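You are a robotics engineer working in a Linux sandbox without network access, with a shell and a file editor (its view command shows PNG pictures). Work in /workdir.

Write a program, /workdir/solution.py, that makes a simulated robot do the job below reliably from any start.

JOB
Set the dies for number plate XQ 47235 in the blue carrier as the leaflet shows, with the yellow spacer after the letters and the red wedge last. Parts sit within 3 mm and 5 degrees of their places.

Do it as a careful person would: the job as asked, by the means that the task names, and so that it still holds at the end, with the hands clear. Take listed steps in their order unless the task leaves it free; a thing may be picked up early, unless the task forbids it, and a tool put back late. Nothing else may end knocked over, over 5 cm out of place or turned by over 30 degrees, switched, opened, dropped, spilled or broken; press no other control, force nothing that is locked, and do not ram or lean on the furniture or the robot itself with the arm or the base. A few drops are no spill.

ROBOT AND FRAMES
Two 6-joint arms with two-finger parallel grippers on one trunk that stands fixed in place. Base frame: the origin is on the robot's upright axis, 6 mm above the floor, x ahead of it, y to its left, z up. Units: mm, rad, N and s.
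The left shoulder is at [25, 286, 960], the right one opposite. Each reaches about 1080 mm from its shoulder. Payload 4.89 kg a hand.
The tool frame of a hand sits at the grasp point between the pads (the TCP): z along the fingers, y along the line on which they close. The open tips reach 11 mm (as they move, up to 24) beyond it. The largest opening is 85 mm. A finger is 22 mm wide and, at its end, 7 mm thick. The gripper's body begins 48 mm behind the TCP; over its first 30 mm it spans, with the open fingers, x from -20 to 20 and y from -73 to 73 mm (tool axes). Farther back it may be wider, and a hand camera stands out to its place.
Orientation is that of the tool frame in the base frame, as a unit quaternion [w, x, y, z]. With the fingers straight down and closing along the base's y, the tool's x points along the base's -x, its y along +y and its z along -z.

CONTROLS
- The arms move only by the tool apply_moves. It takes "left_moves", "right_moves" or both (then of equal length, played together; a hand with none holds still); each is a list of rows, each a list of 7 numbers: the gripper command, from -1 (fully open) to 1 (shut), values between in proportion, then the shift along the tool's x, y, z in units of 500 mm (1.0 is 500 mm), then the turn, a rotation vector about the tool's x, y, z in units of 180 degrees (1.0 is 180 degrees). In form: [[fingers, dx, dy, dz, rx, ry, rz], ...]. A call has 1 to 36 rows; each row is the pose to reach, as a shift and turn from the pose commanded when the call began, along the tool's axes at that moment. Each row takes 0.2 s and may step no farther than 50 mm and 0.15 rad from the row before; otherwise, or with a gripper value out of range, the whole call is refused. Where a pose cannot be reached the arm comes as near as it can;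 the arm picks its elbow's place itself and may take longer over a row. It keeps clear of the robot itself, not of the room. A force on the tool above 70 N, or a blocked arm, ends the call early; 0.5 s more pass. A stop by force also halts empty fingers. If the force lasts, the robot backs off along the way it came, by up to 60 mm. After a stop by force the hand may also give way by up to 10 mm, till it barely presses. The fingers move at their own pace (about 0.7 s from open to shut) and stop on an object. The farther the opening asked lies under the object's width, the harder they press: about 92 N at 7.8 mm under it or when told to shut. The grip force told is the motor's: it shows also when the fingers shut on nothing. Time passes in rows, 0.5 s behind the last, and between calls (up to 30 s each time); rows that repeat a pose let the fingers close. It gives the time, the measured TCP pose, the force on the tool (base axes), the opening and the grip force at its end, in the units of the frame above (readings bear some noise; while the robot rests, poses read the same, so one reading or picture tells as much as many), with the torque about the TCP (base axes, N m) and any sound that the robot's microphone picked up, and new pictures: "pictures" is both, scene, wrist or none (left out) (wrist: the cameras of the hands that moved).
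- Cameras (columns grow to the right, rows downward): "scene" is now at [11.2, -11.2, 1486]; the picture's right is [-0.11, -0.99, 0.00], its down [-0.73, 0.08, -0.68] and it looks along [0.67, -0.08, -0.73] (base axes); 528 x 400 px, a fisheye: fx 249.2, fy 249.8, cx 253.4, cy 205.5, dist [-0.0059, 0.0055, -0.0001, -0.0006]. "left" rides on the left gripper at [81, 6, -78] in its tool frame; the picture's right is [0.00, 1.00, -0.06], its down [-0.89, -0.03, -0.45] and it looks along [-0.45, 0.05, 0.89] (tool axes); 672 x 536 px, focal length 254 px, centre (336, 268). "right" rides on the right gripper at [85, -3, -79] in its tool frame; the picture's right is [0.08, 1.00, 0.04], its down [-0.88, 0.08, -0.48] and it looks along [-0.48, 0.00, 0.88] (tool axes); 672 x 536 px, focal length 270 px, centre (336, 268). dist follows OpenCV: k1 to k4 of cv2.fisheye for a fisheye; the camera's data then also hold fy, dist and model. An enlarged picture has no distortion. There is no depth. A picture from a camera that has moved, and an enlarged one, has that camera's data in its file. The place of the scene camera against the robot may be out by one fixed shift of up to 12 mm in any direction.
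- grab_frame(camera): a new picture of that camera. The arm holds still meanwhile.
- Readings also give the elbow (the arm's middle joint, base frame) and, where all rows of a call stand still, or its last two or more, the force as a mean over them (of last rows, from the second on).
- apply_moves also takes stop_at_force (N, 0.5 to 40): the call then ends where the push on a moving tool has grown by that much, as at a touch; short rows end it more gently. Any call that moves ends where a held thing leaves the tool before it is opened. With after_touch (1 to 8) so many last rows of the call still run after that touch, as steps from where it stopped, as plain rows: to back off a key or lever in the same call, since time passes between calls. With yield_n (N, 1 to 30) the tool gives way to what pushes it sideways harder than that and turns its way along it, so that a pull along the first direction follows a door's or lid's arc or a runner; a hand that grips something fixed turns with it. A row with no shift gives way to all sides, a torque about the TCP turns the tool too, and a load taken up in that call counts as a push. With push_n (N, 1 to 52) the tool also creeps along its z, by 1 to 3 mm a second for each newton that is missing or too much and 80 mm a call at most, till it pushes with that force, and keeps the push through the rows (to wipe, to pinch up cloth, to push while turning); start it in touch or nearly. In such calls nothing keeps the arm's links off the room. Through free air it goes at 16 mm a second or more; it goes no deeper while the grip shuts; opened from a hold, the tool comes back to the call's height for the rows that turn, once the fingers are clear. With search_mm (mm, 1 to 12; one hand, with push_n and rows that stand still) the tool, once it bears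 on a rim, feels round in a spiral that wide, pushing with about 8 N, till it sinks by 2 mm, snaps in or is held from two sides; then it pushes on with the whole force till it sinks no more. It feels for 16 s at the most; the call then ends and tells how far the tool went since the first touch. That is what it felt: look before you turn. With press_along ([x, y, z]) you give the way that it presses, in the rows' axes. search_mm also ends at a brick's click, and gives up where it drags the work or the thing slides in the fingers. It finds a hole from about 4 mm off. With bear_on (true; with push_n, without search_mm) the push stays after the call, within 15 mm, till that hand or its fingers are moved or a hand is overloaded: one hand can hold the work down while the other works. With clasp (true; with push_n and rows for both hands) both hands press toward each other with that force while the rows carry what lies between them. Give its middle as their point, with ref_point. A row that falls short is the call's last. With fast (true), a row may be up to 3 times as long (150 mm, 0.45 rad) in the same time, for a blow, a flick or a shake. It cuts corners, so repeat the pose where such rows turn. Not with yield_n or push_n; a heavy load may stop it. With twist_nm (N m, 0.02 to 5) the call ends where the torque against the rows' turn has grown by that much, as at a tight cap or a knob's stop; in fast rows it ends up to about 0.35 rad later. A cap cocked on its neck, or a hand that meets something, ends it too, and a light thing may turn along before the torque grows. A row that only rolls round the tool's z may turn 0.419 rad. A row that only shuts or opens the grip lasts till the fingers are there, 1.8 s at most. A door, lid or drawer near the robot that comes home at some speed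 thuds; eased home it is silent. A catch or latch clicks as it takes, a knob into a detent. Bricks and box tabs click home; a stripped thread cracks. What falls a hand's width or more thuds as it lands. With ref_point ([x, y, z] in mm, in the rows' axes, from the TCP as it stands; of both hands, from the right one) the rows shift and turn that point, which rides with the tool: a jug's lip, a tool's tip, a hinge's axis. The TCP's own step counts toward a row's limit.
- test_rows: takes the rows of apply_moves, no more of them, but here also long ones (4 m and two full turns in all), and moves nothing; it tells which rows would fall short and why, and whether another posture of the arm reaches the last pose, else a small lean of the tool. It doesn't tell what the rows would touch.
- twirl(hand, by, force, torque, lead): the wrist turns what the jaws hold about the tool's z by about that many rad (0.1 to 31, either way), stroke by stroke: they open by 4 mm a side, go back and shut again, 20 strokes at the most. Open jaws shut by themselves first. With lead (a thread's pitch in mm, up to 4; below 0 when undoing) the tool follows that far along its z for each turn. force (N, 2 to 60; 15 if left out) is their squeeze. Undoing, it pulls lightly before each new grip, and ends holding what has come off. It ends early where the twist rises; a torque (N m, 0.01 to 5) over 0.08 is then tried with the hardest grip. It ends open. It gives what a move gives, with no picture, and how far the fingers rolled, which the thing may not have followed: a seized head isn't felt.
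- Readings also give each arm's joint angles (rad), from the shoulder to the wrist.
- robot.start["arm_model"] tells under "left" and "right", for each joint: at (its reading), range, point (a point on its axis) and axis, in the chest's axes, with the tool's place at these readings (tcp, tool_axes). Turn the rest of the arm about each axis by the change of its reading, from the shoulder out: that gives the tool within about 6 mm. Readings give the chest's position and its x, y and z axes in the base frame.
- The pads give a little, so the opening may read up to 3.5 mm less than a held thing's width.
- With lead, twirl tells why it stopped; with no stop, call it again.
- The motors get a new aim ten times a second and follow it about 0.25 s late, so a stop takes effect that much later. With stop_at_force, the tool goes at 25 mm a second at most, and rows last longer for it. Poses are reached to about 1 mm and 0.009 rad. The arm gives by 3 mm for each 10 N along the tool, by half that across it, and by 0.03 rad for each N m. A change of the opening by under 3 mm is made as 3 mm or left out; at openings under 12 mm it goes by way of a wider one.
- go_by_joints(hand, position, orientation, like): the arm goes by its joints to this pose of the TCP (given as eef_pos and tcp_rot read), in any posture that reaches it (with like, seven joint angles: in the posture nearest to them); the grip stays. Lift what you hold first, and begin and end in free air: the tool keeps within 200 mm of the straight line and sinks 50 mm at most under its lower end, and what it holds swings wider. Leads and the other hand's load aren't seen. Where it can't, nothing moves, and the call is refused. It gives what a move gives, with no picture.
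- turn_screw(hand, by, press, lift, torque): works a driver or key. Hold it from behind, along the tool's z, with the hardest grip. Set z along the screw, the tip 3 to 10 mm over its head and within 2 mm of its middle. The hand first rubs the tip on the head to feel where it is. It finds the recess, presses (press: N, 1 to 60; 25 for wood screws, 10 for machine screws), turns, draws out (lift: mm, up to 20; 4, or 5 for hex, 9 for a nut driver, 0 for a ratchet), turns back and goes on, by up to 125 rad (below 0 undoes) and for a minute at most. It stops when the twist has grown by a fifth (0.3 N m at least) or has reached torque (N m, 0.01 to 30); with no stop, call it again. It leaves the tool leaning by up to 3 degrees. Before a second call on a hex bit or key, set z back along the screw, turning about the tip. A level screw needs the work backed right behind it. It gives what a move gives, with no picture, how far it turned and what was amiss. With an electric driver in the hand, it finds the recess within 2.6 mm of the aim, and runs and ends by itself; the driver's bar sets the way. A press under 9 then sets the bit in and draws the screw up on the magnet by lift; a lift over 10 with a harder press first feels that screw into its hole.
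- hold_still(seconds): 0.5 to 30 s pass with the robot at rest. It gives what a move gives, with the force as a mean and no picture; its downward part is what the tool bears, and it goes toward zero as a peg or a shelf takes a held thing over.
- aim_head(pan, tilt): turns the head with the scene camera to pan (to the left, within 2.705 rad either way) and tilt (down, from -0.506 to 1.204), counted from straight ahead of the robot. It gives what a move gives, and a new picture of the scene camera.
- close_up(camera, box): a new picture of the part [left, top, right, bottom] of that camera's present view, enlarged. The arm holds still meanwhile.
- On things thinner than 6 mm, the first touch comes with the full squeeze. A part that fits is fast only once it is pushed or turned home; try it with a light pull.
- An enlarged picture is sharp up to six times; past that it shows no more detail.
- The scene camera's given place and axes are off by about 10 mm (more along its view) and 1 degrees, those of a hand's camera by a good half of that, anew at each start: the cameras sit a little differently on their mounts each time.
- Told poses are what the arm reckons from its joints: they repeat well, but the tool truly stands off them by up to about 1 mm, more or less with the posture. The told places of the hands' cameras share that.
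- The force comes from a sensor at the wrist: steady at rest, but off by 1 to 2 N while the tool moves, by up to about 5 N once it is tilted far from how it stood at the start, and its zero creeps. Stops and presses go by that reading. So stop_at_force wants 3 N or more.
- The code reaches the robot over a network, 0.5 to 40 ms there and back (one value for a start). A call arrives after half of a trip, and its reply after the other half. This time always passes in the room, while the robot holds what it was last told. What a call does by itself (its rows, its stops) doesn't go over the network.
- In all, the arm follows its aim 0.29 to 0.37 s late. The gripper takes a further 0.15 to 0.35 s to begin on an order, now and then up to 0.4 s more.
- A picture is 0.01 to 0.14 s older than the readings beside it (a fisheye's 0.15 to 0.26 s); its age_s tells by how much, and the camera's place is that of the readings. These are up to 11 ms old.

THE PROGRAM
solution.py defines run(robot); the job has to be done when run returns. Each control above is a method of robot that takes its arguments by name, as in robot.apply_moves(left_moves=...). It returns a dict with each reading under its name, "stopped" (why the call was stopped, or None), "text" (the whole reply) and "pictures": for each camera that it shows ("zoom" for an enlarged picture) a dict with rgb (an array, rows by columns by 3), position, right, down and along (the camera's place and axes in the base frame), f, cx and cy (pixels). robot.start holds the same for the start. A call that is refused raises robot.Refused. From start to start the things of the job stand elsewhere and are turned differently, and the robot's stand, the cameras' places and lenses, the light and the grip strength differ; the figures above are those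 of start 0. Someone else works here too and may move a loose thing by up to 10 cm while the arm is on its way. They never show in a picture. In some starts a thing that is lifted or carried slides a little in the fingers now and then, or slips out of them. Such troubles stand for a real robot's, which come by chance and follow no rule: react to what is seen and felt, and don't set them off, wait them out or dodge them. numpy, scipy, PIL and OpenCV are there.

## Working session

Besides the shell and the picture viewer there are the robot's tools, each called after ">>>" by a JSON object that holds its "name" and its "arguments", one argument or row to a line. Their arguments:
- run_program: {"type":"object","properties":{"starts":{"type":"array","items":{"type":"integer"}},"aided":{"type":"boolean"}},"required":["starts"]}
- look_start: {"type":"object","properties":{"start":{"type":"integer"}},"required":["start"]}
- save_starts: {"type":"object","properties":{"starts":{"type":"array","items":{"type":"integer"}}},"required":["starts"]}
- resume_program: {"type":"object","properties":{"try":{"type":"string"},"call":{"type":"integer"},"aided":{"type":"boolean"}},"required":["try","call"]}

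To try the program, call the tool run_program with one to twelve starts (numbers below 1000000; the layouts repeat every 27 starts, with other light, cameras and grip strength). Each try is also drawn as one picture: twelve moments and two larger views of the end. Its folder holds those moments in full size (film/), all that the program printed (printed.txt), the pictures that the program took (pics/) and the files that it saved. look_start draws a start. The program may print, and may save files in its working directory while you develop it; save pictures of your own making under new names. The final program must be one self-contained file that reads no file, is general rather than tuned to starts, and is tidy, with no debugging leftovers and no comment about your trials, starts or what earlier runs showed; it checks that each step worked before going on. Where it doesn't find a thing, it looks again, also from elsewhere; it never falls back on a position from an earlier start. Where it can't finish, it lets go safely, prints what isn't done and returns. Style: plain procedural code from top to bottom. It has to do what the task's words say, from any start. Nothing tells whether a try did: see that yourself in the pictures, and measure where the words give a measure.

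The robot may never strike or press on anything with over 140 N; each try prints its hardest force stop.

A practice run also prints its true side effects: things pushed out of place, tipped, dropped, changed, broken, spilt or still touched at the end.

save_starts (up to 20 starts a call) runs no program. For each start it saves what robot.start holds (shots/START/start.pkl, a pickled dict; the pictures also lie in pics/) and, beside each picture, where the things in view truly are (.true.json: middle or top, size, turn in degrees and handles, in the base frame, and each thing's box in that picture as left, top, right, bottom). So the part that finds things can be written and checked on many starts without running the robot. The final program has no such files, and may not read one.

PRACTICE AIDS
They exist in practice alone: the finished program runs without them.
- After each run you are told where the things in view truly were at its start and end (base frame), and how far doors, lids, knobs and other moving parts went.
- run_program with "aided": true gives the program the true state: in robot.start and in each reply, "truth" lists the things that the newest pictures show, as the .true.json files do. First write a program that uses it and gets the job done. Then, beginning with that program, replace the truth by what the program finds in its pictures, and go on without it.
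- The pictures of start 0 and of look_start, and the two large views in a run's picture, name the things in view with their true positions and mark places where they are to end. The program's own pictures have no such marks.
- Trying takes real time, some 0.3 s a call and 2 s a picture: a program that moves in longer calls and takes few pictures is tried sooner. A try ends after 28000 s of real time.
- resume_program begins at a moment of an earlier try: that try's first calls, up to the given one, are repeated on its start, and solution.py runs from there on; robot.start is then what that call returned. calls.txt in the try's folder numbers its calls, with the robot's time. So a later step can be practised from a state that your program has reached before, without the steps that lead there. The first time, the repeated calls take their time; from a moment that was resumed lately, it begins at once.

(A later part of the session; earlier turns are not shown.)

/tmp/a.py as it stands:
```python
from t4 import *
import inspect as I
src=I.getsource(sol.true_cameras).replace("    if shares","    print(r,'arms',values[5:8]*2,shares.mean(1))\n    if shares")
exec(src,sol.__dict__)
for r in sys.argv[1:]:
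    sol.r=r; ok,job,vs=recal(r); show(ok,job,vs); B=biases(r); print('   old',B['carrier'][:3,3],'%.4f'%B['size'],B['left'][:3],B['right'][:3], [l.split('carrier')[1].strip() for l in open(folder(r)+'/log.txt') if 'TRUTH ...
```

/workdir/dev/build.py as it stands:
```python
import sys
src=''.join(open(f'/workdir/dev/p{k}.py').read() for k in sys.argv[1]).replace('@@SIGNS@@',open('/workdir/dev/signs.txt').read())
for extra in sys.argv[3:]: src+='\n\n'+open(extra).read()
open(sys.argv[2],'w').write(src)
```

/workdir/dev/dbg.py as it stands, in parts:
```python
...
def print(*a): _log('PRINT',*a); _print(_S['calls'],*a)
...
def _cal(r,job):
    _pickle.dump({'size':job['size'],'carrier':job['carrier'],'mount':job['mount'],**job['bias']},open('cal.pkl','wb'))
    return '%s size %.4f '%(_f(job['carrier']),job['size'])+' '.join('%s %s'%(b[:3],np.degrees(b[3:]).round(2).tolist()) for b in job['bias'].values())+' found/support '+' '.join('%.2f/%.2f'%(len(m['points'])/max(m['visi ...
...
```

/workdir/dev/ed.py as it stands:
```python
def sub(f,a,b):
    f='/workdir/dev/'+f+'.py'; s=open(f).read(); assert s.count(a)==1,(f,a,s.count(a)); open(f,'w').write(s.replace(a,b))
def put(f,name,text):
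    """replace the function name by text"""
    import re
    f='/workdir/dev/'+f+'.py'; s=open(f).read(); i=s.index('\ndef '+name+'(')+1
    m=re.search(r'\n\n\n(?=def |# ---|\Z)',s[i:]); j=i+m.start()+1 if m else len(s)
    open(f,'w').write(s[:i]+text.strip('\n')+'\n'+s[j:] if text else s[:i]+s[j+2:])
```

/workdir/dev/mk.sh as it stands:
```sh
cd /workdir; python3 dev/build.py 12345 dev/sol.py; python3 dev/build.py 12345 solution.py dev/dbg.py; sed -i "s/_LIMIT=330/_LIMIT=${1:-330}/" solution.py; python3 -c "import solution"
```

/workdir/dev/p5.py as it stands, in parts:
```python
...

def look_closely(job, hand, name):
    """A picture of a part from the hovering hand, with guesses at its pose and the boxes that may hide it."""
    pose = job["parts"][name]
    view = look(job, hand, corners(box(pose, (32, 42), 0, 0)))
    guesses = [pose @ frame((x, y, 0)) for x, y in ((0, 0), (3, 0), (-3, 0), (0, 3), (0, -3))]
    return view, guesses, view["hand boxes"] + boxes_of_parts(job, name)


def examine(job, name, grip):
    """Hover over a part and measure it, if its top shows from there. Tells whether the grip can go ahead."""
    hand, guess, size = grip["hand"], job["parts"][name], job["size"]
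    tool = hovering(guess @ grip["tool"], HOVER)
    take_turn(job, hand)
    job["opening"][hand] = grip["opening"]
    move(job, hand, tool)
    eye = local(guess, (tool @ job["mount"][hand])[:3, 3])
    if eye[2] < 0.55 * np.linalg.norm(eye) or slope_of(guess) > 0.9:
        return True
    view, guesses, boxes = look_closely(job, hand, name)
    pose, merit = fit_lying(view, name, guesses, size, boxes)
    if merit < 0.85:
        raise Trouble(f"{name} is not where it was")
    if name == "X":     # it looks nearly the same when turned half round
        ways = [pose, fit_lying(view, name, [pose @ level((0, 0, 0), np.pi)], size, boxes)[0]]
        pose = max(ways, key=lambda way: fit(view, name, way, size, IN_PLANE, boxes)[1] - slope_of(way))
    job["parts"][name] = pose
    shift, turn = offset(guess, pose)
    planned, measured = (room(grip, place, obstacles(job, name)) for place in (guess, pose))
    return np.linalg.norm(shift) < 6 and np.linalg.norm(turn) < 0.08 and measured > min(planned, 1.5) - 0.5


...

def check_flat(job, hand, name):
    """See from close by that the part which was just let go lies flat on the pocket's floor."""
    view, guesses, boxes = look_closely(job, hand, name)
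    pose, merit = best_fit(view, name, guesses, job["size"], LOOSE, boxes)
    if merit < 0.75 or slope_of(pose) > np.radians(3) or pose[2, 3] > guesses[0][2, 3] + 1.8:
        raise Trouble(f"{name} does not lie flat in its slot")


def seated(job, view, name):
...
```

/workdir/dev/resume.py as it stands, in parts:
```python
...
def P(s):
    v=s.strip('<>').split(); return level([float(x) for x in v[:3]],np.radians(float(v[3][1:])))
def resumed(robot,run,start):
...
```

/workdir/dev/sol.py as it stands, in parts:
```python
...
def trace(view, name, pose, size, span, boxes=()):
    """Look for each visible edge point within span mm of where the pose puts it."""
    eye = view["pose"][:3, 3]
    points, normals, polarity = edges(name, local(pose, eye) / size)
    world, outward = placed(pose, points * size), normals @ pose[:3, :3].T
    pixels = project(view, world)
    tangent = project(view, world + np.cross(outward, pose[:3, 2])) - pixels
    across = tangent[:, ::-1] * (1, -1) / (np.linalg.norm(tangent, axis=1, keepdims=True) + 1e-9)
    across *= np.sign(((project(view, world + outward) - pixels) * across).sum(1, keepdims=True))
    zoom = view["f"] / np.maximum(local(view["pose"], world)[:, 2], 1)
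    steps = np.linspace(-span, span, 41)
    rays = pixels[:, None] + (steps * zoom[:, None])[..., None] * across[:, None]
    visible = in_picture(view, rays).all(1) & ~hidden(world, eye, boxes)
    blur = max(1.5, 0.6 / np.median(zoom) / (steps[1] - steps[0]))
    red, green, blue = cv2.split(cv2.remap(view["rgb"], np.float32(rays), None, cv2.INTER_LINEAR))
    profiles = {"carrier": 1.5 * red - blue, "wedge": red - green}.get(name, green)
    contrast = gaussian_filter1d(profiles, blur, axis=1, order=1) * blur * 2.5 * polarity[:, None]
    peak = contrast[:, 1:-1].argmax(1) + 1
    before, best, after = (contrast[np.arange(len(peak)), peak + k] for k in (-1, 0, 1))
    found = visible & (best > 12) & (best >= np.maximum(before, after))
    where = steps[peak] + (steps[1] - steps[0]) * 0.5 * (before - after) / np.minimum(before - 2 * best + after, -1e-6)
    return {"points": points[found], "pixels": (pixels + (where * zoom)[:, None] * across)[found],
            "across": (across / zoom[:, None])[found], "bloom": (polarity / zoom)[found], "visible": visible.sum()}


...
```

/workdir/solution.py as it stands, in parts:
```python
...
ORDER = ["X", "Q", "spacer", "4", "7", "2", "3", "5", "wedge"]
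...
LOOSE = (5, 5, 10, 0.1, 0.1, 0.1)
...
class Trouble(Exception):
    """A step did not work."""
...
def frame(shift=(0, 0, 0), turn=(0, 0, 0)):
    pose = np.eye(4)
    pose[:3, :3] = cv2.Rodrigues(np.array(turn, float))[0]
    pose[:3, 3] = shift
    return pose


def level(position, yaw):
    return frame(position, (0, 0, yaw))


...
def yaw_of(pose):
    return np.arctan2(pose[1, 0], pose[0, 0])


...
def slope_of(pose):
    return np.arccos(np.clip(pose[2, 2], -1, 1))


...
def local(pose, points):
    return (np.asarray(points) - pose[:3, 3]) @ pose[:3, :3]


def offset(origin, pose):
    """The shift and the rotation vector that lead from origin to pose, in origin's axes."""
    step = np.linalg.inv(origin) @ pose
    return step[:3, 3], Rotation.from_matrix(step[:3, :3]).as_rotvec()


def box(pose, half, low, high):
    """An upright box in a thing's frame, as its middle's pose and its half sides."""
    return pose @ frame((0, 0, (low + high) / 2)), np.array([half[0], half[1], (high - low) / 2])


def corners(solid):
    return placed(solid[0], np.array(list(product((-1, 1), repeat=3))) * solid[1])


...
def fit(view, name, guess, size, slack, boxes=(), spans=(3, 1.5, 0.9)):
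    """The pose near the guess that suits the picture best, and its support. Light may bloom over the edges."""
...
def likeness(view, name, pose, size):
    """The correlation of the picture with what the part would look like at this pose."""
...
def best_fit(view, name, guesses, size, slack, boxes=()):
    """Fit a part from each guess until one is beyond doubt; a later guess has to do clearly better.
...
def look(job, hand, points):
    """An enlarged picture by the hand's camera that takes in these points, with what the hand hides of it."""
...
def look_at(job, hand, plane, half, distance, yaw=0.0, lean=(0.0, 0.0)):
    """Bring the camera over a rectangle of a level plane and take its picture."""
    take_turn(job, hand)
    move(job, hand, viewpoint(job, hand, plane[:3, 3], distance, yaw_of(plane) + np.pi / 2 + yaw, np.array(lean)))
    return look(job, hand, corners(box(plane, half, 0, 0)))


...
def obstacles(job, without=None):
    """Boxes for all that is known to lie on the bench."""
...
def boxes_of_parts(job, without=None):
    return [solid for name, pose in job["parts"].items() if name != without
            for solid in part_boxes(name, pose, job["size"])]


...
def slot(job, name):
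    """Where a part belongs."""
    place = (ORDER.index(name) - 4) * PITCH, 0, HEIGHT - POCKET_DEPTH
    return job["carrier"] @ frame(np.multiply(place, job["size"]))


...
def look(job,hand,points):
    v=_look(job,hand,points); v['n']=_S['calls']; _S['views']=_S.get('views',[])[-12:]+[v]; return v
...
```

```bash
cd /workdir && cat > /tmp/e.py <<'E'
from ed import *
sub('p2','''    peak = contrast[:, 1:-1].argmax(1) + 1
    before, best, after = (contrast[np.arange(len(peak)), peak + k] for k in (-1, 0, 1))
    found = visible & (best > 12) & (best >= np.maximum(before, after))
''','''    peaks = contrast[:, 1:-1] >= np.maximum(contrast[:, :-2], contrast[:, 2:]).clip(12)
    rank = contrast + profiles * (name == "carrier")    # in glare the plate has the sharper edge, but the rim is lighter
    peak = np.where(peaks, rank[:, 1:-1], -np.inf).argmax(1) + 1
    before, best, after = (contrast[np.arange(len(peak)), peak + k] for k in (-1, 0, 1))
    found = visible & peaks.any(1)
''')
E
PYTHONPATH=dev python3 /tmp/e.py; bash dev/mk.sh 600
for r in 20_17 20_15 20_12 20_4 20_11 20_13 20_16 20_18 20_19 20_27 20_29 18_5 18_6 18_8 18_9 18_10 18_14; do echo $r; done | OMP_NUM_THREADS=1 PYTHONPATH=$PYTHONPATH:dev xargs -P 2 -n 1 python3 /tmp/a.py
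```

```text
20_15 arms [ 1.32 -0.05  0.63] [1. 1.]
True [846.94  60.48 773.69] -88.03 size 0.9836 [ 2.32 -0.31  0.74] [-0.13 -0.71 -0.17] [-0.37 -7.62  0.7 ] [-0.05  0.04  0.26]
    1.00/+0.03/0.13 1.00/-0.07/0.12 1.00/+0.01/0.15 1.00/-0.02/0.18 1.00/-0.09/0.14 1.00/+0.01/0.14 1.00/-0.07/0.14 1.00/+0.08/0.16 1.00/-0.06/0.16 1.00/-0.02/0.18 1.00/-0.08/0.13 1.00/-0.09/0.20
   old [846.63  63.12 767.86] 1.0000 [0. 0. 0.] [0. 0. 0.] ['[847.0, 60.0, 764.0] -88.0 0 [754.0, 774.0] [304.0, 96.0, 19.0]']
20_17 arms [-0.94  0.1  -0.73] [1. 1.]
True [808.2  -22.07 761.75] -94.14 size 1.0490 [4.99 1.63 0.66] [0.24 0.05 0.18] [ 0.67 -0.94  9.87] [-0.14  0.32 -0.61]
    1.00/+0.00/0.16 1.00/-0.03/0.14 1.00/-0.04/0.16 1.00/-0.06/0.17 1.00/-0.07/0.18 1.00/+0.06/0.20 1.00/-0.01/0.16 1.00/+0.10/0.22 1.00/-0.05/0.15 1.00/-0.12/0.16 1.00/-0.01/0.19 1.00/-0.08/0.19
   old [808.55 -20.59 761.61] 1.0631 [ 5.14  1.31 -0.88] [1.3  0.15 7.51] ['[808.0, -22.0, 751.0] -94.0 0 [741.0, 761.0] [324.0, 103.0, 21.0]']
20_12 arms [ 0.32 -1.56 -0.41] [1. 1.]
True [792.35  18.98 769.96] -86.39 size 1.0110 [-1.85 -2.17  0.94] [ 0.33 -0.18 -0.09] [5.7  3.7  6.88] [-0.25 -0.41 -0.23]
    1.00/-0.02/0.11 1.00/-0.01/0.18 1.00/-0.01/0.13 1.00/-0.07/0.18 1.00/-0.20/0.12 1.00/+0.08/0.14 1.00/-0.02/0.15 1.00/+0.06/0.17 1.00/+0.02/0.20 1.00/-0.09/0.19 1.00/-0.03/0.13 1.00/-0.02/0.17
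   old [792.3   19.33 769.72] 1.0103 [-1.78 -2.45  1.51] [4.74 3.48 7.34] ['[792.0, 19.0, 760.0] -86.0 0 [750.0, 770.0] [312.0, 99.0, 20.0]']
20_4 arms [0.45 0.97 0.37] [1. 1.]
True [793.99  64.3  759.81] -93.40 size 1.0062 [ 1.53 -0.58 -9.81] [ 0.04 -0.39 -0.07] [0.41 1.47 6.22] [ 0.03  0.02 -0.12]
    1.00/-0.02/0.13 1.00/-0.07/0.16 1.00/-0.01/0.13 1.00/-0.02/0.20 1.00/-0.09/0.17 1.00/-0.05/0.20 1.00/-0.04/0.11 1.00/+0.08/0.13 1.00/-0.22/0.19 1.00/-0.10/0.15 1.00/-0.02/0.10 1.00/-0.01/0.19
   old [793.84  64.1  759.79] 1.0049 [ 1.41 -0.53 -9.52] [0.45 0.99 6.73] ['[794.0, 64.0, 749.0] -93.0 0 [739.0, 759.0] [311.0, 99.0, 20.0]']
20_11 arms [-0.35 -0.01 -1.  ] [1. 1.]
True [775.42  42.9  760.94] -87.07 size 0.9831 [ 2.1 -2.5  2.3] [ 0.16  0.02 -0.84] [ 3.37  0.21 10.4 ] [-0.19 -0.23 -0.04]
    1.00/+0.00/0.13 1.00/+0.01/0.17 1.00/+0.00/0.11 1.00/-0.03/0.17 1.00/-0.09/0.13 1.00/-0.05/0.17 1.00/-0.07/0.12 1.00/+0.12/0.16 1.00/-0.14/0.18 1.00/-0.05/0.17 1.00/-0.06/0.12 1.00/-0.06/0.19
   old [775.49  42.89 760.96] 0.9829 [ 2.06 -2.88  2.62] [ 3.5   0.71 10.31] ['[776.0, 42.0, 752.0] -87.0 0 [742.0, 762.0] [303.0, 96.0, 19.0]']
20_13 arms [0.46 0.9  0.19] [1. 1.]
True [762.9  -37.05 755.89] -95.65 size 1.0360 [-1.67 -6.22  0.96] [-0.34 -0.34  0.29] [-4.64  1.37 -7.74] [0.02 0.1  0.15]
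    1.00/-0.02/0.15 1.00/-0.10/0.23 1.00/-0.09/0.12 1.00/-0.06/0.16 1.00/-0.13/0.12 1.00/-0.04/0.23 1.00/+0.00/0.17 1.00/-0.04/0.22 1.00/-0.08/0.17 1.00/-0.10/0.15 1.00/-0.05/0.16 1.00/-0.10/0.18
   old [762.91 -36.94 755.82] 1.0334 [-2.05 -6.24  1.68] [-4.37  1.   -7.08] ['[763.0, -37.0, 746.0] -96.0 0 [736.0, 756.0] [320.0, 102.0, 21.0]']
20_18 arms [ 0.36 -0.22 -0.23] [1. 1.]
True [820.77 106.04 756.63] -87.11 size 1.0186 [-1.36  5.96 12.92] [ 0.47  0.12 -0.15] [ 3.36  2.48 -5.06] [-0.04 -0.1   0.31]
    1.00/-0.00/0.12 1.00/-0.01/0.13 1.00/-0.01/0.12 1.00/-0.15/0.16 1.00/-0.09/0.15 1.00/+0.15/0.28 1.00/-0.02/0.17 1.00/+0.10/0.16 1.00/-0.19/0.16 1.00/-0.11/0.18 1.00/-0.04/0.15 1.00/-0.12/0.24
   old [820.73 105.93 756.64] 1.0182 [-1.36  5.92 13.23] [ 3.18  2.39 -5.05] ['[820.0, 106.0, 747.0] -87.0 0 [736.0, 757.0] [314.0, 100.0, 20.0]']
20_16 arms [ 0.73  0.66 -0.36] [1. 1.]
True [847.59 -54.69 768.41] -86.02 size 1.0237 [0.03 2.28 7.01] [-0.18 -0.09 -0.38] [-1.43  3.46 -1.83] [ 0.19 -0.11  0.35]
    1.00/+0.03/0.14 1.00/-0.13/0.12 1.00/-0.09/0.12 1.00/-0.10/0.21 1.00/-0.10/0.11 1.00/+0.08/0.18 1.00/-0.10/0.14 1.00/+0.14/0.16 1.00/-0.05/0.15 1.00/-0.09/0.20 1.00/-0.08/0.18 1.00/-0.05/0.27
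   old [847.64 -54.99 768.1 ] 1.0232 [-0.45  2.18  7.4 ] [-1.32  3.   -1.33] ['[848.0, -54.0, 759.0] -86.0 0 [748.0, 769.0] [316.0, 100.0, 20.0]']
20_19 arms [-0.22 -0.59 -0.55] [1. 1.]
True [771.21  23.56 773.41] -84.38 size 0.9934 [ 1.31 -0.08  7.57] [ 0.29 -0.25  0.51] [ 0.45 -4.31  1.94] [0.03 0.05 0.45]
    1.00/+0.03/0.14 1.00/+0.04/0.12 1.00/+0.01/0.13 1.00/-0.03/0.18 1.00/-0.06/0.13 1.00/-0.06/0.14 1.00/-0.04/0.13 1.00/-0.06/0.16 1.00/-0.10/0.18 1.00/+0.00/0.18 1.00/-0.04/0.14 1.00/-0.04/0.13
   old [771.2   23.51 773.33] 0.9930 [ 1.44 -0.43  7.81] [ 0.32 -4.12  2.05] ['[771.0, 23.0, 764.0] -84.0 0 [754.0, 773.0] [306.0, 97.0, 20.0]']
20_27 arms [-0.32  0.85 -1.02] [1. 1.]
True [763.61  69.41 759.31] -83.53 size 1.0014 [ 1.31 -1.88 -6.77] [-0.45 -0.02  0.21] [ 0.43  0.07 14.  ] [-0.08 -0.18 -0.02]
    1.00/+0.01/0.14 1.00/-0.03/0.12 1.00/-0.04/0.13 1.00/-0.07/0.18 1.00/-0.07/0.12 1.00/-0.03/0.20 1.00/-0.07/0.11 1.00/+0.15/0.19 1.00/-0.06/0.14 1.00/-0.10/0.16 1.00/-0.09/0.16 1.00/-0.06/0.21
   old [763.6  69.3 759.3] 1.0007 [ 1.   -2.32 -6.26] [ 0.66  0.43 13.93] ['[764.0, 70.0, 749.0] -83.0 0 [739.0, 759.0] [309.0, 98.0, 20.0]']
20_29 arms [-1.19  0.54  0.78] [1. 1.]
True [812.82 -80.99 759.26] -91.41 size 1.0004 [3.63 1.84 4.21] [-0.09  0.45 -0.36] [1.16 0.13 1.03] [ 0.19 -0.21  0.22]
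    1.00/-0.07/0.14 1.00/-0.07/0.21 1.00/-0.06/0.17 1.00/-0.07/0.18 1.00/-0.24/0.15 1.00/+0.17/0.27 1.00/-0.03/0.18 1.00/-0.07/0.26 1.00/-0.19/0.17 1.00/-0.10/0.23 1.00/-0.17/0.18 1.00/-0.07/0.28
   old [812.7  -80.6  759.25] 1.0002 [4.22 1.62 3.8 ] [1.57 0.21 1.35] ['[812.0, -82.0, 749.0] -91.0 0 [740.0, 759.0] [308.0, 98.0, 20.0]']
18_5 arms [0.41 0.42 0.92] [1. 1.]
True [806.35   5.61 759.92] -86.08 size 0.9855 [ 3.73  4.25 -6.04] [-0.29 -0.3  -0.17] [ 1.88 -3.7   0.26] [0.46 0.84 0.43]
    1.00/-0.04/0.13 1.00/-0.01/0.17 1.00/-0.06/0.14 1.00/-0.09/0.20 1.00/-0.18/0.13 1.00/+0.12/0.19 1.00/-0.01/0.13 1.00/+0.03/0.15 1.00/-0.13/0.15 1.00/-0.07/0.18 1.00/-0.00/0.13 1.00/+0.02/0.14
   old [806.31   5.54 759.92] 0.9853 [ 3.63  4.65 -6.22] [ 1.76 -4.24  0.55] ['[806.0, 5.0, 750.0] -86.0 0 [740.0, 760.0] [304.0, 97.0, 19.0]']
18_6 arms [ 0.34  1.06 -0.91] [1. 1.]
True [855.45  -7.46 757.34] -89.33 size 1.0314 [ 0.77 -5.52 -2.29] [ 0.46  0.37 -0.41] [-1.41 -1.64 15.33] [-0.31 -0.08 -0.12]
    1.00/+0.00/0.12 1.00/-0.01/0.14 1.00/-0.07/0.14 1.00/-0.08/0.18 1.00/-0.05/0.15 1.00/+0.04/0.16 1.00/-0.02/0.13 1.00/+0.06/0.16 1.00/-0.09/0.14 1.00/-0.07/0.17 1.00/-0.06/0.13 1.00/-0.05/0.18
   old [855.39  -7.52 757.47] 1.0296 [ 0.11 -5.87 -1.65] [-1.43 -1.5  15.32] ['[856.0, -8.0, 747.0] -89.0 0 [737.0, 757.0] [318.0, 101.0, 20.0]']
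18_8 arms [ 0.43 -0.5   0.38] [1. 1.]
True [791.99 -36.6  773.51] -87.08 size 0.9946 [2.   1.45 2.3 ] [ 0.37 -0.2  -0.22] [-4.37  2.58  4.47] [ 0.26 -0.32 -0.32]
    1.00/-0.03/0.15 1.00/-0.01/0.16 1.00/-0.02/0.15 1.00/-0.06/0.19 1.00/-0.24/0.15 1.00/+0.09/0.21 1.00/-0.02/0.15 1.00/-0.06/0.16 1.00/+0.00/0.18 1.00/-0.09/0.20 1.00/-0.04/0.14 1.00/-0.01/0.18
   old [792.08 -36.61 773.4 ] 0.9947 [1.86 1.71 2.47] [-4.44  2.32  4.64] ['[791.0, -37.0, 763.0] -87.0 0 [753.0, 773.0] [307.0, 97.0, 20.0]']
18_9 arms [-0.43  0.51  0.24] [1. 1.]
True [871.92 114.84 756.52] -84.40 size 1.0183 [-1.98  0.35 -6.87] [ 0.14 -0.5  -0.02] [ 4.53  0.45 -2.88] [0.64 0.11 0.07]
    1.00/-0.09/0.13 1.00/-0.02/0.21 1.00/-0.08/0.16 1.00/-0.09/0.17 1.00/-0.16/0.18 1.00/+0.17/0.24 1.00/-0.09/0.17 1.00/-0.09/0.19 1.00/+0.07/0.15 1.00/-0.02/0.20 1.00/-0.03/0.31 1.00/+0.02/0.16
   old [871.93 114.9  756.31] 1.0185 [-2.12  0.15 -6.78] [ 4.92  0.26 -2.48] ['[872.0, 115.0, 747.0] -84.0 0 [737.0, 757.0] [314.0, 100.0, 20.0]']
18_10 arms [ 0.31 -0.32  0.86] [1. 1.]
True [821.67 147.58 767.24] -87.34 size 1.0090 [ -3.38  -3.82 -13.83] [ 0.24 -0.34 -0.16] [ 1.83 -0.13  1.28] [ 0.19  0.23 -0.55]
    1.00/-0.05/0.16 1.00/+0.02/0.22 1.00/-0.01/0.15 1.00/-0.09/0.19 1.00/-0.07/0.20 1.00/-0.06/0.22 1.00/-0.04/0.20 1.00/+0.03/0.21 1.00/-0.31/0.16 1.00/-0.04/0.30 1.00/+0.03/0.16 1.00/+0.01/0.15
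   old [821.65 147.7  767.13] 1.0094 [ -3.33  -3.51 -14.04] [ 1.71 -0.71  1.4 ] ['[821.0, 147.0, 757.0] -87.0 0 [747.0, 767.0] [311.0, 99.0, 20.0]']
18_14 arms [ 0.02 -0.34  0.99] [1. 1.]
True [801.61 -33.72 766.58] -84.94 size 1.0559 [-5.94  0.6  -2.11] [ 0.46 -0.34 -0.44] [-2.3   1.25 12.64] [ 0.19 -0.23 -0.09]
    1.00/-0.02/0.13 1.00/+0.06/0.13 1.00/-0.03/0.12 1.00/-0.14/0.15 1.00/-0.19/0.17 1.00/+0.10/0.17 1.00/-0.05/0.15 1.00/-0.09/0.22 1.00/-0.20/0.12 1.00/-0.11/0.18 1.00/-0.03/0.12 1.00/+0.06/0.23
   old [801.58 -33.59 766.45] 1.0555 [-5.78  0.87 -2.22] [-2.38  0.71 13.23] ['[801.0, -33.0, 756.0] -85.0 0 [745.0, 766.0] [326.0, 103.0, 21.0]']
```

```bash
cd /workdir && cat dev/resume.py; tail -25 runs/018_start6/log.txt | cut -c1-200; ls runs/019_start6; cat runs/019_start6/log.txt | cut -c1-200 | tail -50; cat /tmp/x.py
```

```text
# ---- development only: helpers for resumed tries
def P(s):
    v=s.strip('<>').split(); return level([float(x) for x in v[:3]],np.radians(float(v[3][1:])))
def resumed(robot,run,start):
    first=_pickle.load(open(f'/workdir/shots/{start}/start.pkl','rb')); now=robot.start
    robot.start=first; job=begin(robot); job['reading']=now
    B=_pickle.load(open(f'/workdir/runs/{run:03d}_start{start}/cal.pkl','rb'))
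    job['size'],job['carrier']=B['size'],B['carrier']
    for h in SIDE:
        job['bias'][h]=B[h]; job['aim'][h]=tool_pose(job,h); job['opening'][h]=min(now[h+'_gripper_width'],85)-(10 if now[h+'_finger_force']>20 else 0)
    return job
238     TRUTH locking wedge [856.0, -105.0, 800.0] 91.0 4 [781.0, 819.0] 
239   best_fit -> (<855.3 -103.9 798.8 y-89.1 s0.5> 0.92) wedge view#239 moved [-0.9 -1.  -2.3]
239  measure_held  wedge {right w54 m6.5 tilt-21.7 tcp[-8.2  1.  15.8]} -> (view#239 <855.3 -103.9 798.8 y-89.1 s0.5>) {right w54 m6.5 tilt-21.7 tcp[-8.2  1.  15.8]}
239  fit -> (<854.7 -7.3 757.5 y-89.2 s0.0> 0.99) carrier view#239 moved [-0.3 -0.9  0. ]
240     TRUTH locking wedge [857.0, -138.0, 802.0] 91.0 5 [783.0, 821.0] 
241      TRUTH locking wedge [858.0, -138.0, 772.0] 91.0 5 [753.0, 791.0] 
241  feel  right <857.4 -127.8 786.4 y-89.5 s158.3> -> 0.50 at <857.9 -127.8 786.4 y-89.4 s158.3> F[-0.3, 0.0, -1.2] w54.3/47 
242      TRUTH locking wedge [858.0, -138.0, 770.0] 91.0 5 [751.0, 788.0] 
242  feel  right <857.4 -127.8 780.4 y-89.5 s158.3> -> 3.80 at <857.5 -128.0 784.2 y-89.4 s158.2> F[-1.4, -0.6, 4.6] w54.3/46 
243     play short <857.4 -127.8 780.4 y-89.5 s158.3> at <857.4 -128.0 784.3 y-89.4 s158.2> F[-0.1, 0.5, -0.1] w62.3/0  None
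243  set_fingers  right 62.36 -> None at <857.4 -128.0 784.3 y-89.4 s158.2> F[-0.1, 0.5, -0.1] w62.3/0 
244 = -> True 
244 inspect  right (X Q spacer 4 7 2 3 5 wedge)
246  fit -> (<855.4 -7.0 757.5 y-89.3 s0.0> 1.00) carrier view#246 moved [-0.6 -0.1  0. ]
246  seated  view#246 X -> True [0.2 0.4 0. ]
246  seated  view#246 Q -> True [-0.2  0.6  0. ]
246  seated  view#246 spacer -> True [-0.4  0.1  0. ]
246  seated  view#246 4 -> True [-0.9  0.2  0. ]
246  seated  view#246 7 -> True [-1.1  0.5  0. ]
246  seated  view#246 2 -> True [-1.4 -0.   0. ]
246  seated  view#246 3 -> True [-1.7  0.6  0. ]
246  seated  view#246 5 -> True [-1.1  0.6  0. ]
246  seated  view#246 wedge -> True [2.  0.6 0. ]
247 PRINT All nine parts sit in their slots.
247 PRINT real 460 s
calls.txt
film
film.png
log.txt
pics
printed.txt
solution.py
  1    TRUTH figure one die [891.0, 203.0, 748.0] -89.0 0 [737.0, 758.0] [32.0, 54.0, 21.0]
  1    TRUTH letter k die [812.0, 202.0, 748.0] -89.0 0 [737.0, 758.0] [32.0, 54.0, 21.0]
  1    TRUTH die leaflet [1182.0, 60.0, 865.0] -88.0 0 [732.0, 998.0] [420.0, 193.0, 265.0]
  1 check_flat  right wedge
  2  best_fit -> (<856.9 -137.1 768.8 y-89.4 s6.3> 0.87) wedge view#2 moved [ 0.5 -0.1 -0.3]
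  2 PRINT wedge does not lie flat in its slot
  2 recover  wedge
  2 search_part  wedge ([ 857.  -136.6  769.1])
  4  find_parts view#4 <857.0 -136.6 755.6 y-89.3 s0.0> (130 130) -> 5<857.1 -103.0 767.9 y-89.3 s0.0> 3<856.6 -70.1 767.9 y-89.3 s0.0> 8<894.9 -216.5 756.0 y-89.3 s0.0> 2<855.8 -37.8 767.2 y-89.3 s0.
  4 plan  wedge -> ({right w54 m6.5 tilt8.0 tcp[-3.   0.  12.1]} None) 
  4 examine  wedge {right w54 m6.5 tilt8.0 tcp[-3.   0.  12.1]}
  6  best_fit -> (<856.9 -137.0 769.5 y90.8 s4.9> 0.88) wedge view#6 moved [-0.9  4.   4.1]
  6 = -> False 
  6 plan  wedge -> ({right w54 m6.5 tilt-0.0 tcp[ 0.   0.  10.8]} None) 
  6 examine  wedge {right w54 m6.5 tilt-0.0 tcp[ 0.   0.  10.8]}
  8  best_fit -> (<856.6 -136.9 768.9 y90.6 s4.7> 0.90) wedge view#8 moved [ 0.1  0.3 -0.6]
  8 = -> True 
  8 pick  wedge {right w54 m6.5 tilt-0.0 tcp[ 0.   0.  10.8]}
 10  feel  right <856.6 -137.7 779.7 y-89.4 s175.3> -> 0.20 at <856.5 -137.9 779.8 y-89.4 s175.4> F[-0.2, -0.2, 0.6] w67.3/0 
 11  set_fingers  right 44.36 -> None at <857.2 -137.7 780.2 y-89.5 s175.5> F[3.3, -0.1, 1.1] w54.3/48 
 12     TRUTH locking wedge [857.0, -138.0, 781.0] 90.0 5 [762.0, 800.0] 
 13     TRUTH locking wedge [857.0, -138.0, 803.0] 90.0 5 [784.0, 822.0] 
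 13 insert  wedge {right w54 m6.5 tilt-0.0 tcp[ 0.   0.  10.8]}
 14     TRUTH locking wedge [857.0, -105.0, 802.0] 91.0 0 [784.0, 819.0] 
 15   best_fit -> (<855.7 -104.0 800.9 y90.9 s0.4> 0.87) wedge view#15 moved [ 0.3  0.8 -0.6]
 15  measure_held  wedge {right w54 m6.5 tilt-0.2 tcp[-0.2 -0.8 11.4]} -> (view#15 <855.7 -104.0 800.9 y90.9 s0.4>) {right w54 m6.5 tilt-0.2 tcp[-0.2 -0.8 11.4]}
 15  fit -> (<855.1 -7.5 757.5 y-89.4 s0.0> 0.99) carrier view#15 moved [-0.  -0.3  0. ]
 16     TRUTH locking wedge [857.0, -137.0, 801.0] 90.0 0 [784.0, 819.0] 
 17      TRUTH locking wedge [858.0, -137.0, 772.0] 91.0 0 [754.0, 789.0] 
 17  feel  right <857.3 -136.0 782.0 y-89.4 s179.8> -> 0.46 at <857.6 -136.1 782.3 y-89.5 s179.7> F[-0.2, -0.2, -0.6] w54.3/48 
 18      TRUTH locking wedge [858.0, -137.0, 769.0] 90.0 0 [751.0, 786.0] 
 18  feel  right <857.3 -136.0 776.0 y-89.4 s179.8> -> 3.15 at <857.5 -136.1 779.1 y-89.5 s179.7> F[-2.7, -0.3, 5.4] w54.3/48 
 19     play short <857.3 -136.0 776.0 y-89.4 s179.8> at <857.4 -136.1 779.1 y-89.5 s179.7> F[-0.5, 0.2, -0.2] w62.3/0  None
 19  set_fingers  right 62.36 -> None at <857.4 -136.1 779.1 y-89.5 s179.7> F[-0.5, 0.2, -0.2] w62.3/0 
 20  check_flat  right wedge
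 21   best_fit -> (<856.7 -136.0 767.9 y90.6 s0.2> 0.90) wedge view#21 moved [ 0.6 -0.2 -1.2]
 21 = -> True 
 21 inspect  right (X Q spacer 4 7 2 3 5 wedge)
 23  fit -> (<855.6 -7.1 757.5 y-89.3 s0.0> 1.00) carrier view#23 moved [-0.4  0.2  0. ]
 23  seated  view#23 X -> True [0.3 0.4 0. ]
 23  seated  view#23 Q -> True [-0.2  0.5  0. ]
 23  seated  view#23 spacer -> True [-0.4 -0.   0. ]
 23  seated  view#23 4 -> True [-0.9  0.1  0. ]
 23  seated  view#23 7 -> True [-1.2  0.5  0. ]
 23  seated  view#23 2 -> True [-1.4  0.   0. ]
 23  seated  view#23 3 -> True [-1.8  0.6  0. ]
 23  seated  view#23 5 -> True [-1.2  0.6  0. ]
 23  seated  view#23 wedge -> True [-0.6  0.1  0. ]
 23 PRINT ['X', 'Q', 'spacer', '4', '7', '2', '3', '5', 'wedge']
 23 PRINT real 37 s
def _run(robot):
    job=resumed(robot,18,6)
    job['pan']=P('<884.4 -6.2 737.0 y-89.3 s0.0>'); job['pan half']=np.array([392.,160])
    for n in ORDER: job['parts'][n]=slot(job,n)
    job['parts'].update({'K':P('<811.5 201.6 754.4 y-89.3 s0.0>'),'1':P('<891.1 202.5 754.3 y-89.2 s0.0>'),'8':P('<896 -217 754.3 y-89.2 s0.0>')})
    job['set']=ORDER[:-1]
    job['robot'].grab_frame(camera='right')
    try: check_flat(job,'right','wedge')
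    except Trouble as e: print(e); recover(job,'wedge')
    set_parts(job); print(job['set'])
```

```bash
cd /workdir && sed -n '244,245p' runs/018_start6/calls.txt | cut -c1-150; sed -n '203,204p' runs/020_start12/calls.txt| cut -c1-150; sed -n '290,291p' runs/020_start17/calls.txt| cut -c1-150
cat > /tmp/x.py <<'E'
def _run(robot):
    y=robot.start['right_eef_pos']
    run,start,hand=(18,6,'right') if y[0]>840 else (20,12,'right') if y[0]>780 else (20,17,'left')
    job=resumed(robot,run,start)
    if start==17:
        job['size']=1.049; job['carrier']=P('<808.2 -22.07 761.75 y-94.14'); job['bias']={'left':np.r_[4.99,1.63,.66,np.radians([.24,.05,.18])],'right':np.r_[.67,-.94,9.87,np.radians([-.14,.32,-.61])]}
    _cal(0,job) if 0 else _pickle.dump({'size':job['size'],'carrier':job['carrier'],'mount':job['mount'],**job['bias']},open('cal.pkl','wb'))
    job['pan']=job['carrier']@frame((0,30,-20)); job['pan half']=np.array([392.,160])
    for n in ORDER: job['parts'][n]=slot(job,n)
    p=slot(job,'wedge')
    for dist,lean in ((170,(0.2,0)),(170,(0.45,0)),(190,(0.65,0)),(190,(0.45,0.25))):
        v=look_at(job,hand,p,(35,50),dist,0.0,lean)
        print(dist,lean,v['n'],local(p,v['pose'][:3,3]))
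        for x in (0,2,-2):
            q,sh=fit(v,'wedge',p@frame((x,0,0)),job['size'],LOOSE,v['hand boxes']+obstacles(job,'wedge'))
            print('  ',offset(p,q)[0],np.degrees(offset(p,q)[1]),'%.2f %.2f'%(sh,likeness(v,'wedge',q,job['size'])))
E
python3 dev/build.py 12345 solution.py dev/dbg.py dev/resume.py /tmp/x.py
```

```text
244 502.0 s apply_moves
245 506.1 s apply_moves
203 372.7 s apply_moves
204 372.7 s close_up
290 528.7 s apply_moves
291 528.7 s close_up
```

>>> {"name": "resume_program", "arguments": {
  "try": "018_start6",
  "call": 244,
  "aided": true
}}

```text
start 6: the program ran to its end; ended at 511 s after 8 calls; force stops 0; side effects: none; picture: runs/021_start6/film.png
truly, at the start (base frame, mm): letter x die middle [836.0, -335.0, 748.0], turned 46.0 degrees; letter q die middle [967.0, -323.0, 748.0], turned -82.0 degrees; seal spacer middle [852.0, 293.0, 746.0], turned -139.0 degrees; figure four die middle [786.0, -432.0, 743.0], turned -71.0 degrees; figure seven die middle [1002.0, -238.0, 748.0], turned 45.0 degrees; figure two die middle [941.0, 314.0, 748.0], turned 80.0 degrees; figure three die middle [760.0, -46.0, 748.0], turned 101.0 degrees; figure five die middle [958.0, 183.0, 748.0], turned -24.0 degrees; locking wedge middle [772.0, 255.0, 754.0], turned -95.0 degrees; figure eight die middle [896.0, -217.0, 748.0], turned -89.0 degrees; letter k die middle [812.0, 202.0, 748.0], turned -89.0 degrees
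truly, at the end (base frame, mm): letter x die middle [855.0, 122.0, 761.0], turned -89.0 degrees; letter q die middle [855.0, 90.0, 761.0], turned -89.0 degrees; seal spacer middle [855.0, 58.0, 760.0], turned 91.0 degrees; figure four die middle [855.0, 26.0, 761.0], turned -89.0 degrees; figure seven die middle [856.0, -6.0, 761.0], turned -89.0 degrees; figure two die middle [856.0, -38.0, 761.0], turned -89.0 degrees; figure three die middle [857.0, -70.0, 761.0], turned -89.0 degrees; figure five die middle [857.0, -103.0, 761.0], turned -89.0 degrees; locking wedge middle [858.0, -138.0, 770.0], turned 90.0 degrees; figure eight die middle [896.0, -217.0, 748.0], turned -89.0 degrees; die carrier middle [856.0, -8.0, 747.0], turned -89.0 degrees; die pan middle [884.0, -7.0, 738.0], turned -89.0 degrees; figure one die middle [891.0, 203.0, 748.0], turned -89.0 degrees; letter k die middle [812.0, 202.0, 748.0], turned -89.0 degrees; die leaflet middle [1182.0, 60.0, 865.0], turned -88.0 degrees
2 170 (0.2, 0) 2 [ -0.6 -54.3 144.8]
2    [0.1 0.7 0.3] [-0.3  4.7 -0.2] 0.98 0.92
2    [0.1 0.7 0.3] [-0.3  4.7 -0.2] 0.98 0.92
2    [0.1 0.7 0.3] [-0.3  4.7 -0.2] 0.98 0.92
4 170 (0.45, 0) 4 [ -0.3 -88.2 127.3]
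4    [0.4 0.5 0.6] [-0.3  4.8 -0.2] 0.85 0.91
4    [0.4 0.5 0.6] [-0.3  4.8 -0.2] 0.85 0.91
4    [0.4 0.5 0.6] [-0.3  4.8 -0.2] 0.85 0.91
6 190 (0.65, 0) 6 [   0.2 -126.7  120.2]
6    [0.2 0.3 0.8] [-0.2  5.  -0.2] 0.87 0.92
6    [0.2 0.3 0.8] [-0.2  5.  -0.2] 0.86 0.92
6    [0.2 0.3 0.8] [-0.2  5.  -0.2] 0.86 0.92
8 190 (0.45, 0.25) 8 [ 39.1 -99.3 137.9]
8    [-1.1  2.9 -2.7] [ 2.   5.4 -0.7] 0.69 0.81
8    [ 2.2 -3.9  6.2] [-3.2  1.8  0.7] 0.71 0.94
8    [-1.1  2.9 -2.7] [ 2.   5.4 -0.7] 0.69 0.81
8 real 8 s
```

>>> {"name": "resume_program", "arguments": {
  "try": "020_start12",
  "call": 203,
  "aided": true
}}

```text
start 12: the program ran to its end; ended at 381 s after 8 calls; force stops 0; side effects: none; picture: runs/022_start12/film.png
truly, at the start (base frame, mm): letter x die middle [695.0, -104.0, 760.0], turned 11.0 degrees; letter q die middle [699.0, 311.0, 760.0], turned 48.0 degrees; seal spacer middle [795.0, 384.0, 759.0], turned -93.0 degrees; figure four die middle [768.0, -450.0, 756.0], turned 30.0 degrees; figure seven die middle [902.0, -60.0, 760.0], turned 92.0 degrees; figure two die middle [838.0, 302.0, 760.0], turned 69.0 degrees; figure three die middle [904.0, 136.0, 760.0], turned 138.0 degrees; figure five die middle [922.0, -297.0, 760.0], turned 14.0 degrees; locking wedge middle [920.0, -202.0, 767.0], turned 119.0 degrees; letter k die middle [736.0, 238.0, 760.0], turned -86.0 degrees; figure one die middle [815.0, 243.0, 760.0], turned -86.0 degrees; die carrier middle [792.0, 19.0, 760.0], turned -86.0 degrees; die pan middle [819.0, 21.0, 751.0], turned -86.0 degrees; figure eight die middle [843.0, -200.0, 760.0], turned -86.0 degrees
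truly, at the end (base frame, mm): letter x die middle [784.0, 146.0, 774.0], turned -86.0 degrees; letter q die middle [786.0, 115.0, 774.0], turned -86.0 degrees; seal spacer middle [788.0, 83.0, 772.0], turned -86.0 degrees; figure four die middle [790.0, 52.0, 774.0], turned -86.0 degrees; figure seven die middle [792.0, 21.0, 774.0], turned -86.0 degrees; figure two die middle [794.0, -11.0, 774.0], turned -86.0 degrees; figure three die middle [796.0, -42.0, 774.0], turned -86.0 degrees; figure five die middle [798.0, -74.0, 774.0], turned -86.0 degrees; locking wedge middle [800.0, -106.0, 781.0], turned 94.0 degrees; figure eight die middle [843.0, -199.0, 760.0], turned -86.0 degrees; die carrier middle [792.0, 19.0, 760.0], turned -86.0 degrees; die pan middle [820.0, 21.0, 751.0], turned -86.0 degrees; die leaflet middle [1127.0, -24.0, 878.0], turned -89.0 degrees; letter k die middle [736.0, 238.0, 760.0], turned -86.0 degrees; figure one die middle [815.0, 243.0, 760.0], turned -86.0 degrees
2 170 (0.2, 0) 2 [ -7.9 -54.8 154.5]
2    [ 0.2  0.6 -1.2] [0.3 0.2 0.3] 0.98 0.86
2    [ 0.2  0.6 -1.2] [0.3 0.2 0.3] 0.98 0.86
2    [ 0.2  0.6 -1.2] [0.3 0.2 0.3] 0.98 0.86
4 170 (0.45, 0) 4 [ -9.9 -90.4 136.5]
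4    [-0.2  0.1 -0.2] [-0.3  1.4  0.4] 0.85 0.88
4    [-0.2  0.1 -0.2] [-0.3  1.4  0.4] 0.85 0.88
4    [-0.2  0.1 -0.2] [-0.3  1.4  0.4] 0.85 0.88
6 190 (0.65, 0) 6 [ -12.2 -130.4  129.3]
6    [0.1 0.  0. ] [-0.2  1.2  0.4] 0.96 0.89
6    [0.1 0.  0. ] [-0.2  1.3  0.4] 0.96 0.89
6    [0.1 0.  0.1] [-0.2  1.4  0.4] 0.96 0.90
8 190 (0.45, 0.25) 8 [  32.5 -104.1  148.5]
8    [ 3.4 -6.  10.5] [-1.8  0.3  0.5] 0.75 0.86
8    [ 0.  -0.2  0.1] [-0.3  1.3  0.5] 0.85 0.83
8    [ 0.  -0.2  0.2] [-0.3  1.3  0.5] 0.85 0.83
8 real 8 s
```

>>> {"name": "resume_program", "arguments": {
  "try": "020_start17",
  "call": 290,
  "aided": true
}}

```text
start 17: the program ran to its end; ended at 537 s after 8 calls; force stops 0; side effects: none; picture: runs/023_start17/film.png
truly, at the start (base frame, mm): letter x die middle [725.0, -45.0, 752.0], turned 178.0 degrees; letter q die middle [903.0, -103.0, 752.0], turned 132.0 degrees; seal spacer middle [933.0, 328.0, 750.0], turned -82.0 degrees; figure four die middle [954.0, 233.0, 752.0], turned 84.0 degrees; figure seven die middle [726.0, 87.0, 752.0], turned 9.0 degrees; figure two die middle [849.0, -374.0, 752.0], turned 15.0 degrees; figure three die middle [787.0, -289.0, 752.0], turned -127.0 degrees; figure five die middle [698.0, -232.0, 752.0], turned -116.0 degrees; locking wedge middle [916.0, 57.0, 759.0], turned -60.0 degrees; letter k die middle [781.0, 196.0, 752.0], turned -94.0 degrees; figure eight die middle [829.0, -239.0, 752.0], turned -94.0 degrees; die carrier middle [808.0, -22.0, 751.0], turned -94.0 degrees
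truly, at the end (base frame, mm): letter x die middle [817.0, 110.0, 765.0], turned -94.0 degrees; letter q die middle [815.0, 77.0, 765.0], turned -94.0 degrees; seal spacer middle [813.0, 45.0, 764.0], turned 86.0 degrees; figure four die middle [810.0, 12.0, 765.0], turned -94.0 degrees; figure seven die middle [808.0, -20.0, 765.0], turned -94.0 degrees; figure two die middle [806.0, -53.0, 765.0], turned -94.0 degrees; figure three die middle [803.0, -85.0, 765.0], turned -94.0 degrees; figure five die middle [801.0, -119.0, 765.0], turned -94.0 degrees; locking wedge middle [798.0, -152.0, 773.0], turned -94.0 degrees; figure eight die middle [829.0, -239.0, 752.0], turned -94.0 degrees; die carrier middle [808.0, -22.0, 751.0], turned -94.0 degrees; die pan middle [836.0, -24.0, 742.0], turned -94.0 degrees; letter k die middle [781.0, 196.0, 752.0], turned -94.0 degrees; figure one die middle [861.0, 190.0, 752.0], turned -94.0 degrees; die leaflet middle [1165.0, 33.0, 869.0], turned -106.0 degrees
2 170 (0.2, 0) 2 [ -8.6 -69.2 154.5]
2    [-1.9  0.   0.8] [-0.9 -1.5 -0.1] 0.86 0.93
2    [-1.9 -0.   0.9] [-1.  -1.5 -0.1] 0.85 0.93
2    [-1.9  0.   0.8] [-0.9 -1.5 -0.1] 0.86 0.93
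4 170 (0.45, 0) 4 [  0.5 -96.  140. ]
4    [-1.8 -0.3  1.6] [-1.  -0.9 -0.1] 0.85 0.91
4    [-1.8 -0.3  1.6] [-1.  -0.9 -0. ] 0.85 0.91
4    [-1.8 -0.3  1.6] [-1.  -0.9 -0.1] 0.85 0.91
6 190 (0.65, 0) 6 [   3.  -136.7  130.7]
6    [-2.  -1.1  2.1] [-0.7 -0.8 -0. ] 0.87 0.91
6    [-1.3 -5.1  5.9] [-2.4 -0.9  1.2] 0.69 0.95
6    [-2.  -1.1  2. ] [-0.7 -0.8 -0. ] 0.87 0.91
8 190 (0.45, 0.25) 8 [  35.4 -115.3  146.4]
8    [ 2.  -8.5 12.6] [-5.4 -0.8  0.8] 0.59 0.90
8    [ 2.7 -1.9  3.5] [-1.7 -2.3  0.5] 0.35 0.70
8    [-1.4 -1.9  3.6] [-1.5 -0.7  0.4] 0.83 0.89
8 real 8 s
```

```bash
cd /workdir && python3 dev/ev.py 020; cat > /tmp/e.py <<'E'
from ed import *
put('p5','check_flat','''def check_flat(job, hand, name):
    """See from close by, across the row, that the part which was just let go lies flat on the pocket's floor."""
    place = job["parts"][name]
    view = look_at(job, hand, level(place[:3, 3], yaw_of(job["carrier"])), (35, 50), 170, 0.0, (0.2, 0))
    pose, merit = best_fit(view, name, [place], job["size"], LOOSE, view["hand boxes"] + obstacles(job, name))
    if merit < 0.75 or slope_of(pose) > np.radians(3) or pose[2, 3] > place[2, 3] + 1.8:
        raise Trouble(f"{name} does not lie flat in its slot")
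''')
s=open('/workdir/dev/p5.py').read()
a=s.index('def look_closely'); b=s.index('def examine')
open('/workdir/dev/p5.py','w').write(s[:a]+s[b:])
sub('p5','''    view, guesses, boxes = look_closely(job, hand, name)
    pose, merit = fit_lying''','''    view = look(job, hand, corners(box(guess, (32, 42), 0, 0)))
    guesses = [guess @ frame((x, y, 0)) for x, y in ((0, 0), (3, 0), (-3, 0), (0, 3), (0, -3))]
    boxes = view["hand boxes"] + boxes_of_parts(job, name)
    pose, merit = fit_lying''')
sub('p2','''    rank = contrast + profiles * (name == "carrier")    # in glare the plate has the sharper edge, but the rim is lighter''','''    rank = contrast + profiles * (name == "carrier")    # in glare the plate's edge is sharper, but the rim is lighter''')
E
PYTHONPATH=dev python3 /tmp/e.py; bash dev/mk.sh 600; grep -n look_closely solution.py
```

```text
020_start11 flat: slope<1.2 merit>0.90 dz -1.1..0.1 | seat x -1.6..-0.2 y -0.3..0.5 | carrier>0.98 F5 | moved: 
020_start12 flat: slope<8.3 merit>0.77 dz -1.6..-0.7 | seat x -2.1..0.2 y -0.5..0.4 | carrier>0.98 F8 | moved: 
020_start13 flat: slope<1.5 merit>0.89 dz -2.4..-0.9 | seat x -2.0..0.4 y -0.4..0.7 | carrier>0.94 F5 | moved: 
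020_start15 flat: slope<0.0 merit>0.00 dz 0.0..0.0 | seat x 0.0..0.0 y 0.0..0.0 | carrier>0.00 F0 | moved: 
020_start16 flat: slope<1.9 merit>0.89 dz -1.5..-0.9 | seat x -2.0..0.3 y -0.4..0.5 | carrier>0.97 F4 | moved: 
020_start17 flat: slope<4.6 merit>0.89 dz -0.9..0.3 | seat x -2.1..1.5 y -0.7..0.3 | carrier>0.93 F11 | moved: 
020_start18 flat: slope<0.4 merit>0.85 dz -1.8..-0.6 | seat x -1.9..0.2 y -0.5..0.6 | carrier>0.98 F6 | moved: 
020_start19 flat: slope<0.5 merit>0.89 dz -1.1..-0.0 | seat x -2.1..-0.2 y -0.5..0.5 | carrier>0.98 F3 | moved: 
020_start27 flat: slope<2.1 merit>0.91 dz -0.9..-0.2 | seat x -2.1..0.0 y -0.3..0.5 | carrier>0.95 F5 | moved: 
020_start29 flat: slope<1.2 merit>0.89 dz -1.2..-0.5 | seat x -1.9..-0.0 y -0.6..0.3 | carrier>0.95 F7 | moved: 
020_start4 flat: slope<0.9 merit>0.85 dz -1.5..-0.5 | seat x -2.1..0.2 y -0.7..0.5 | carrier>0.97 F12 | moved: 
```

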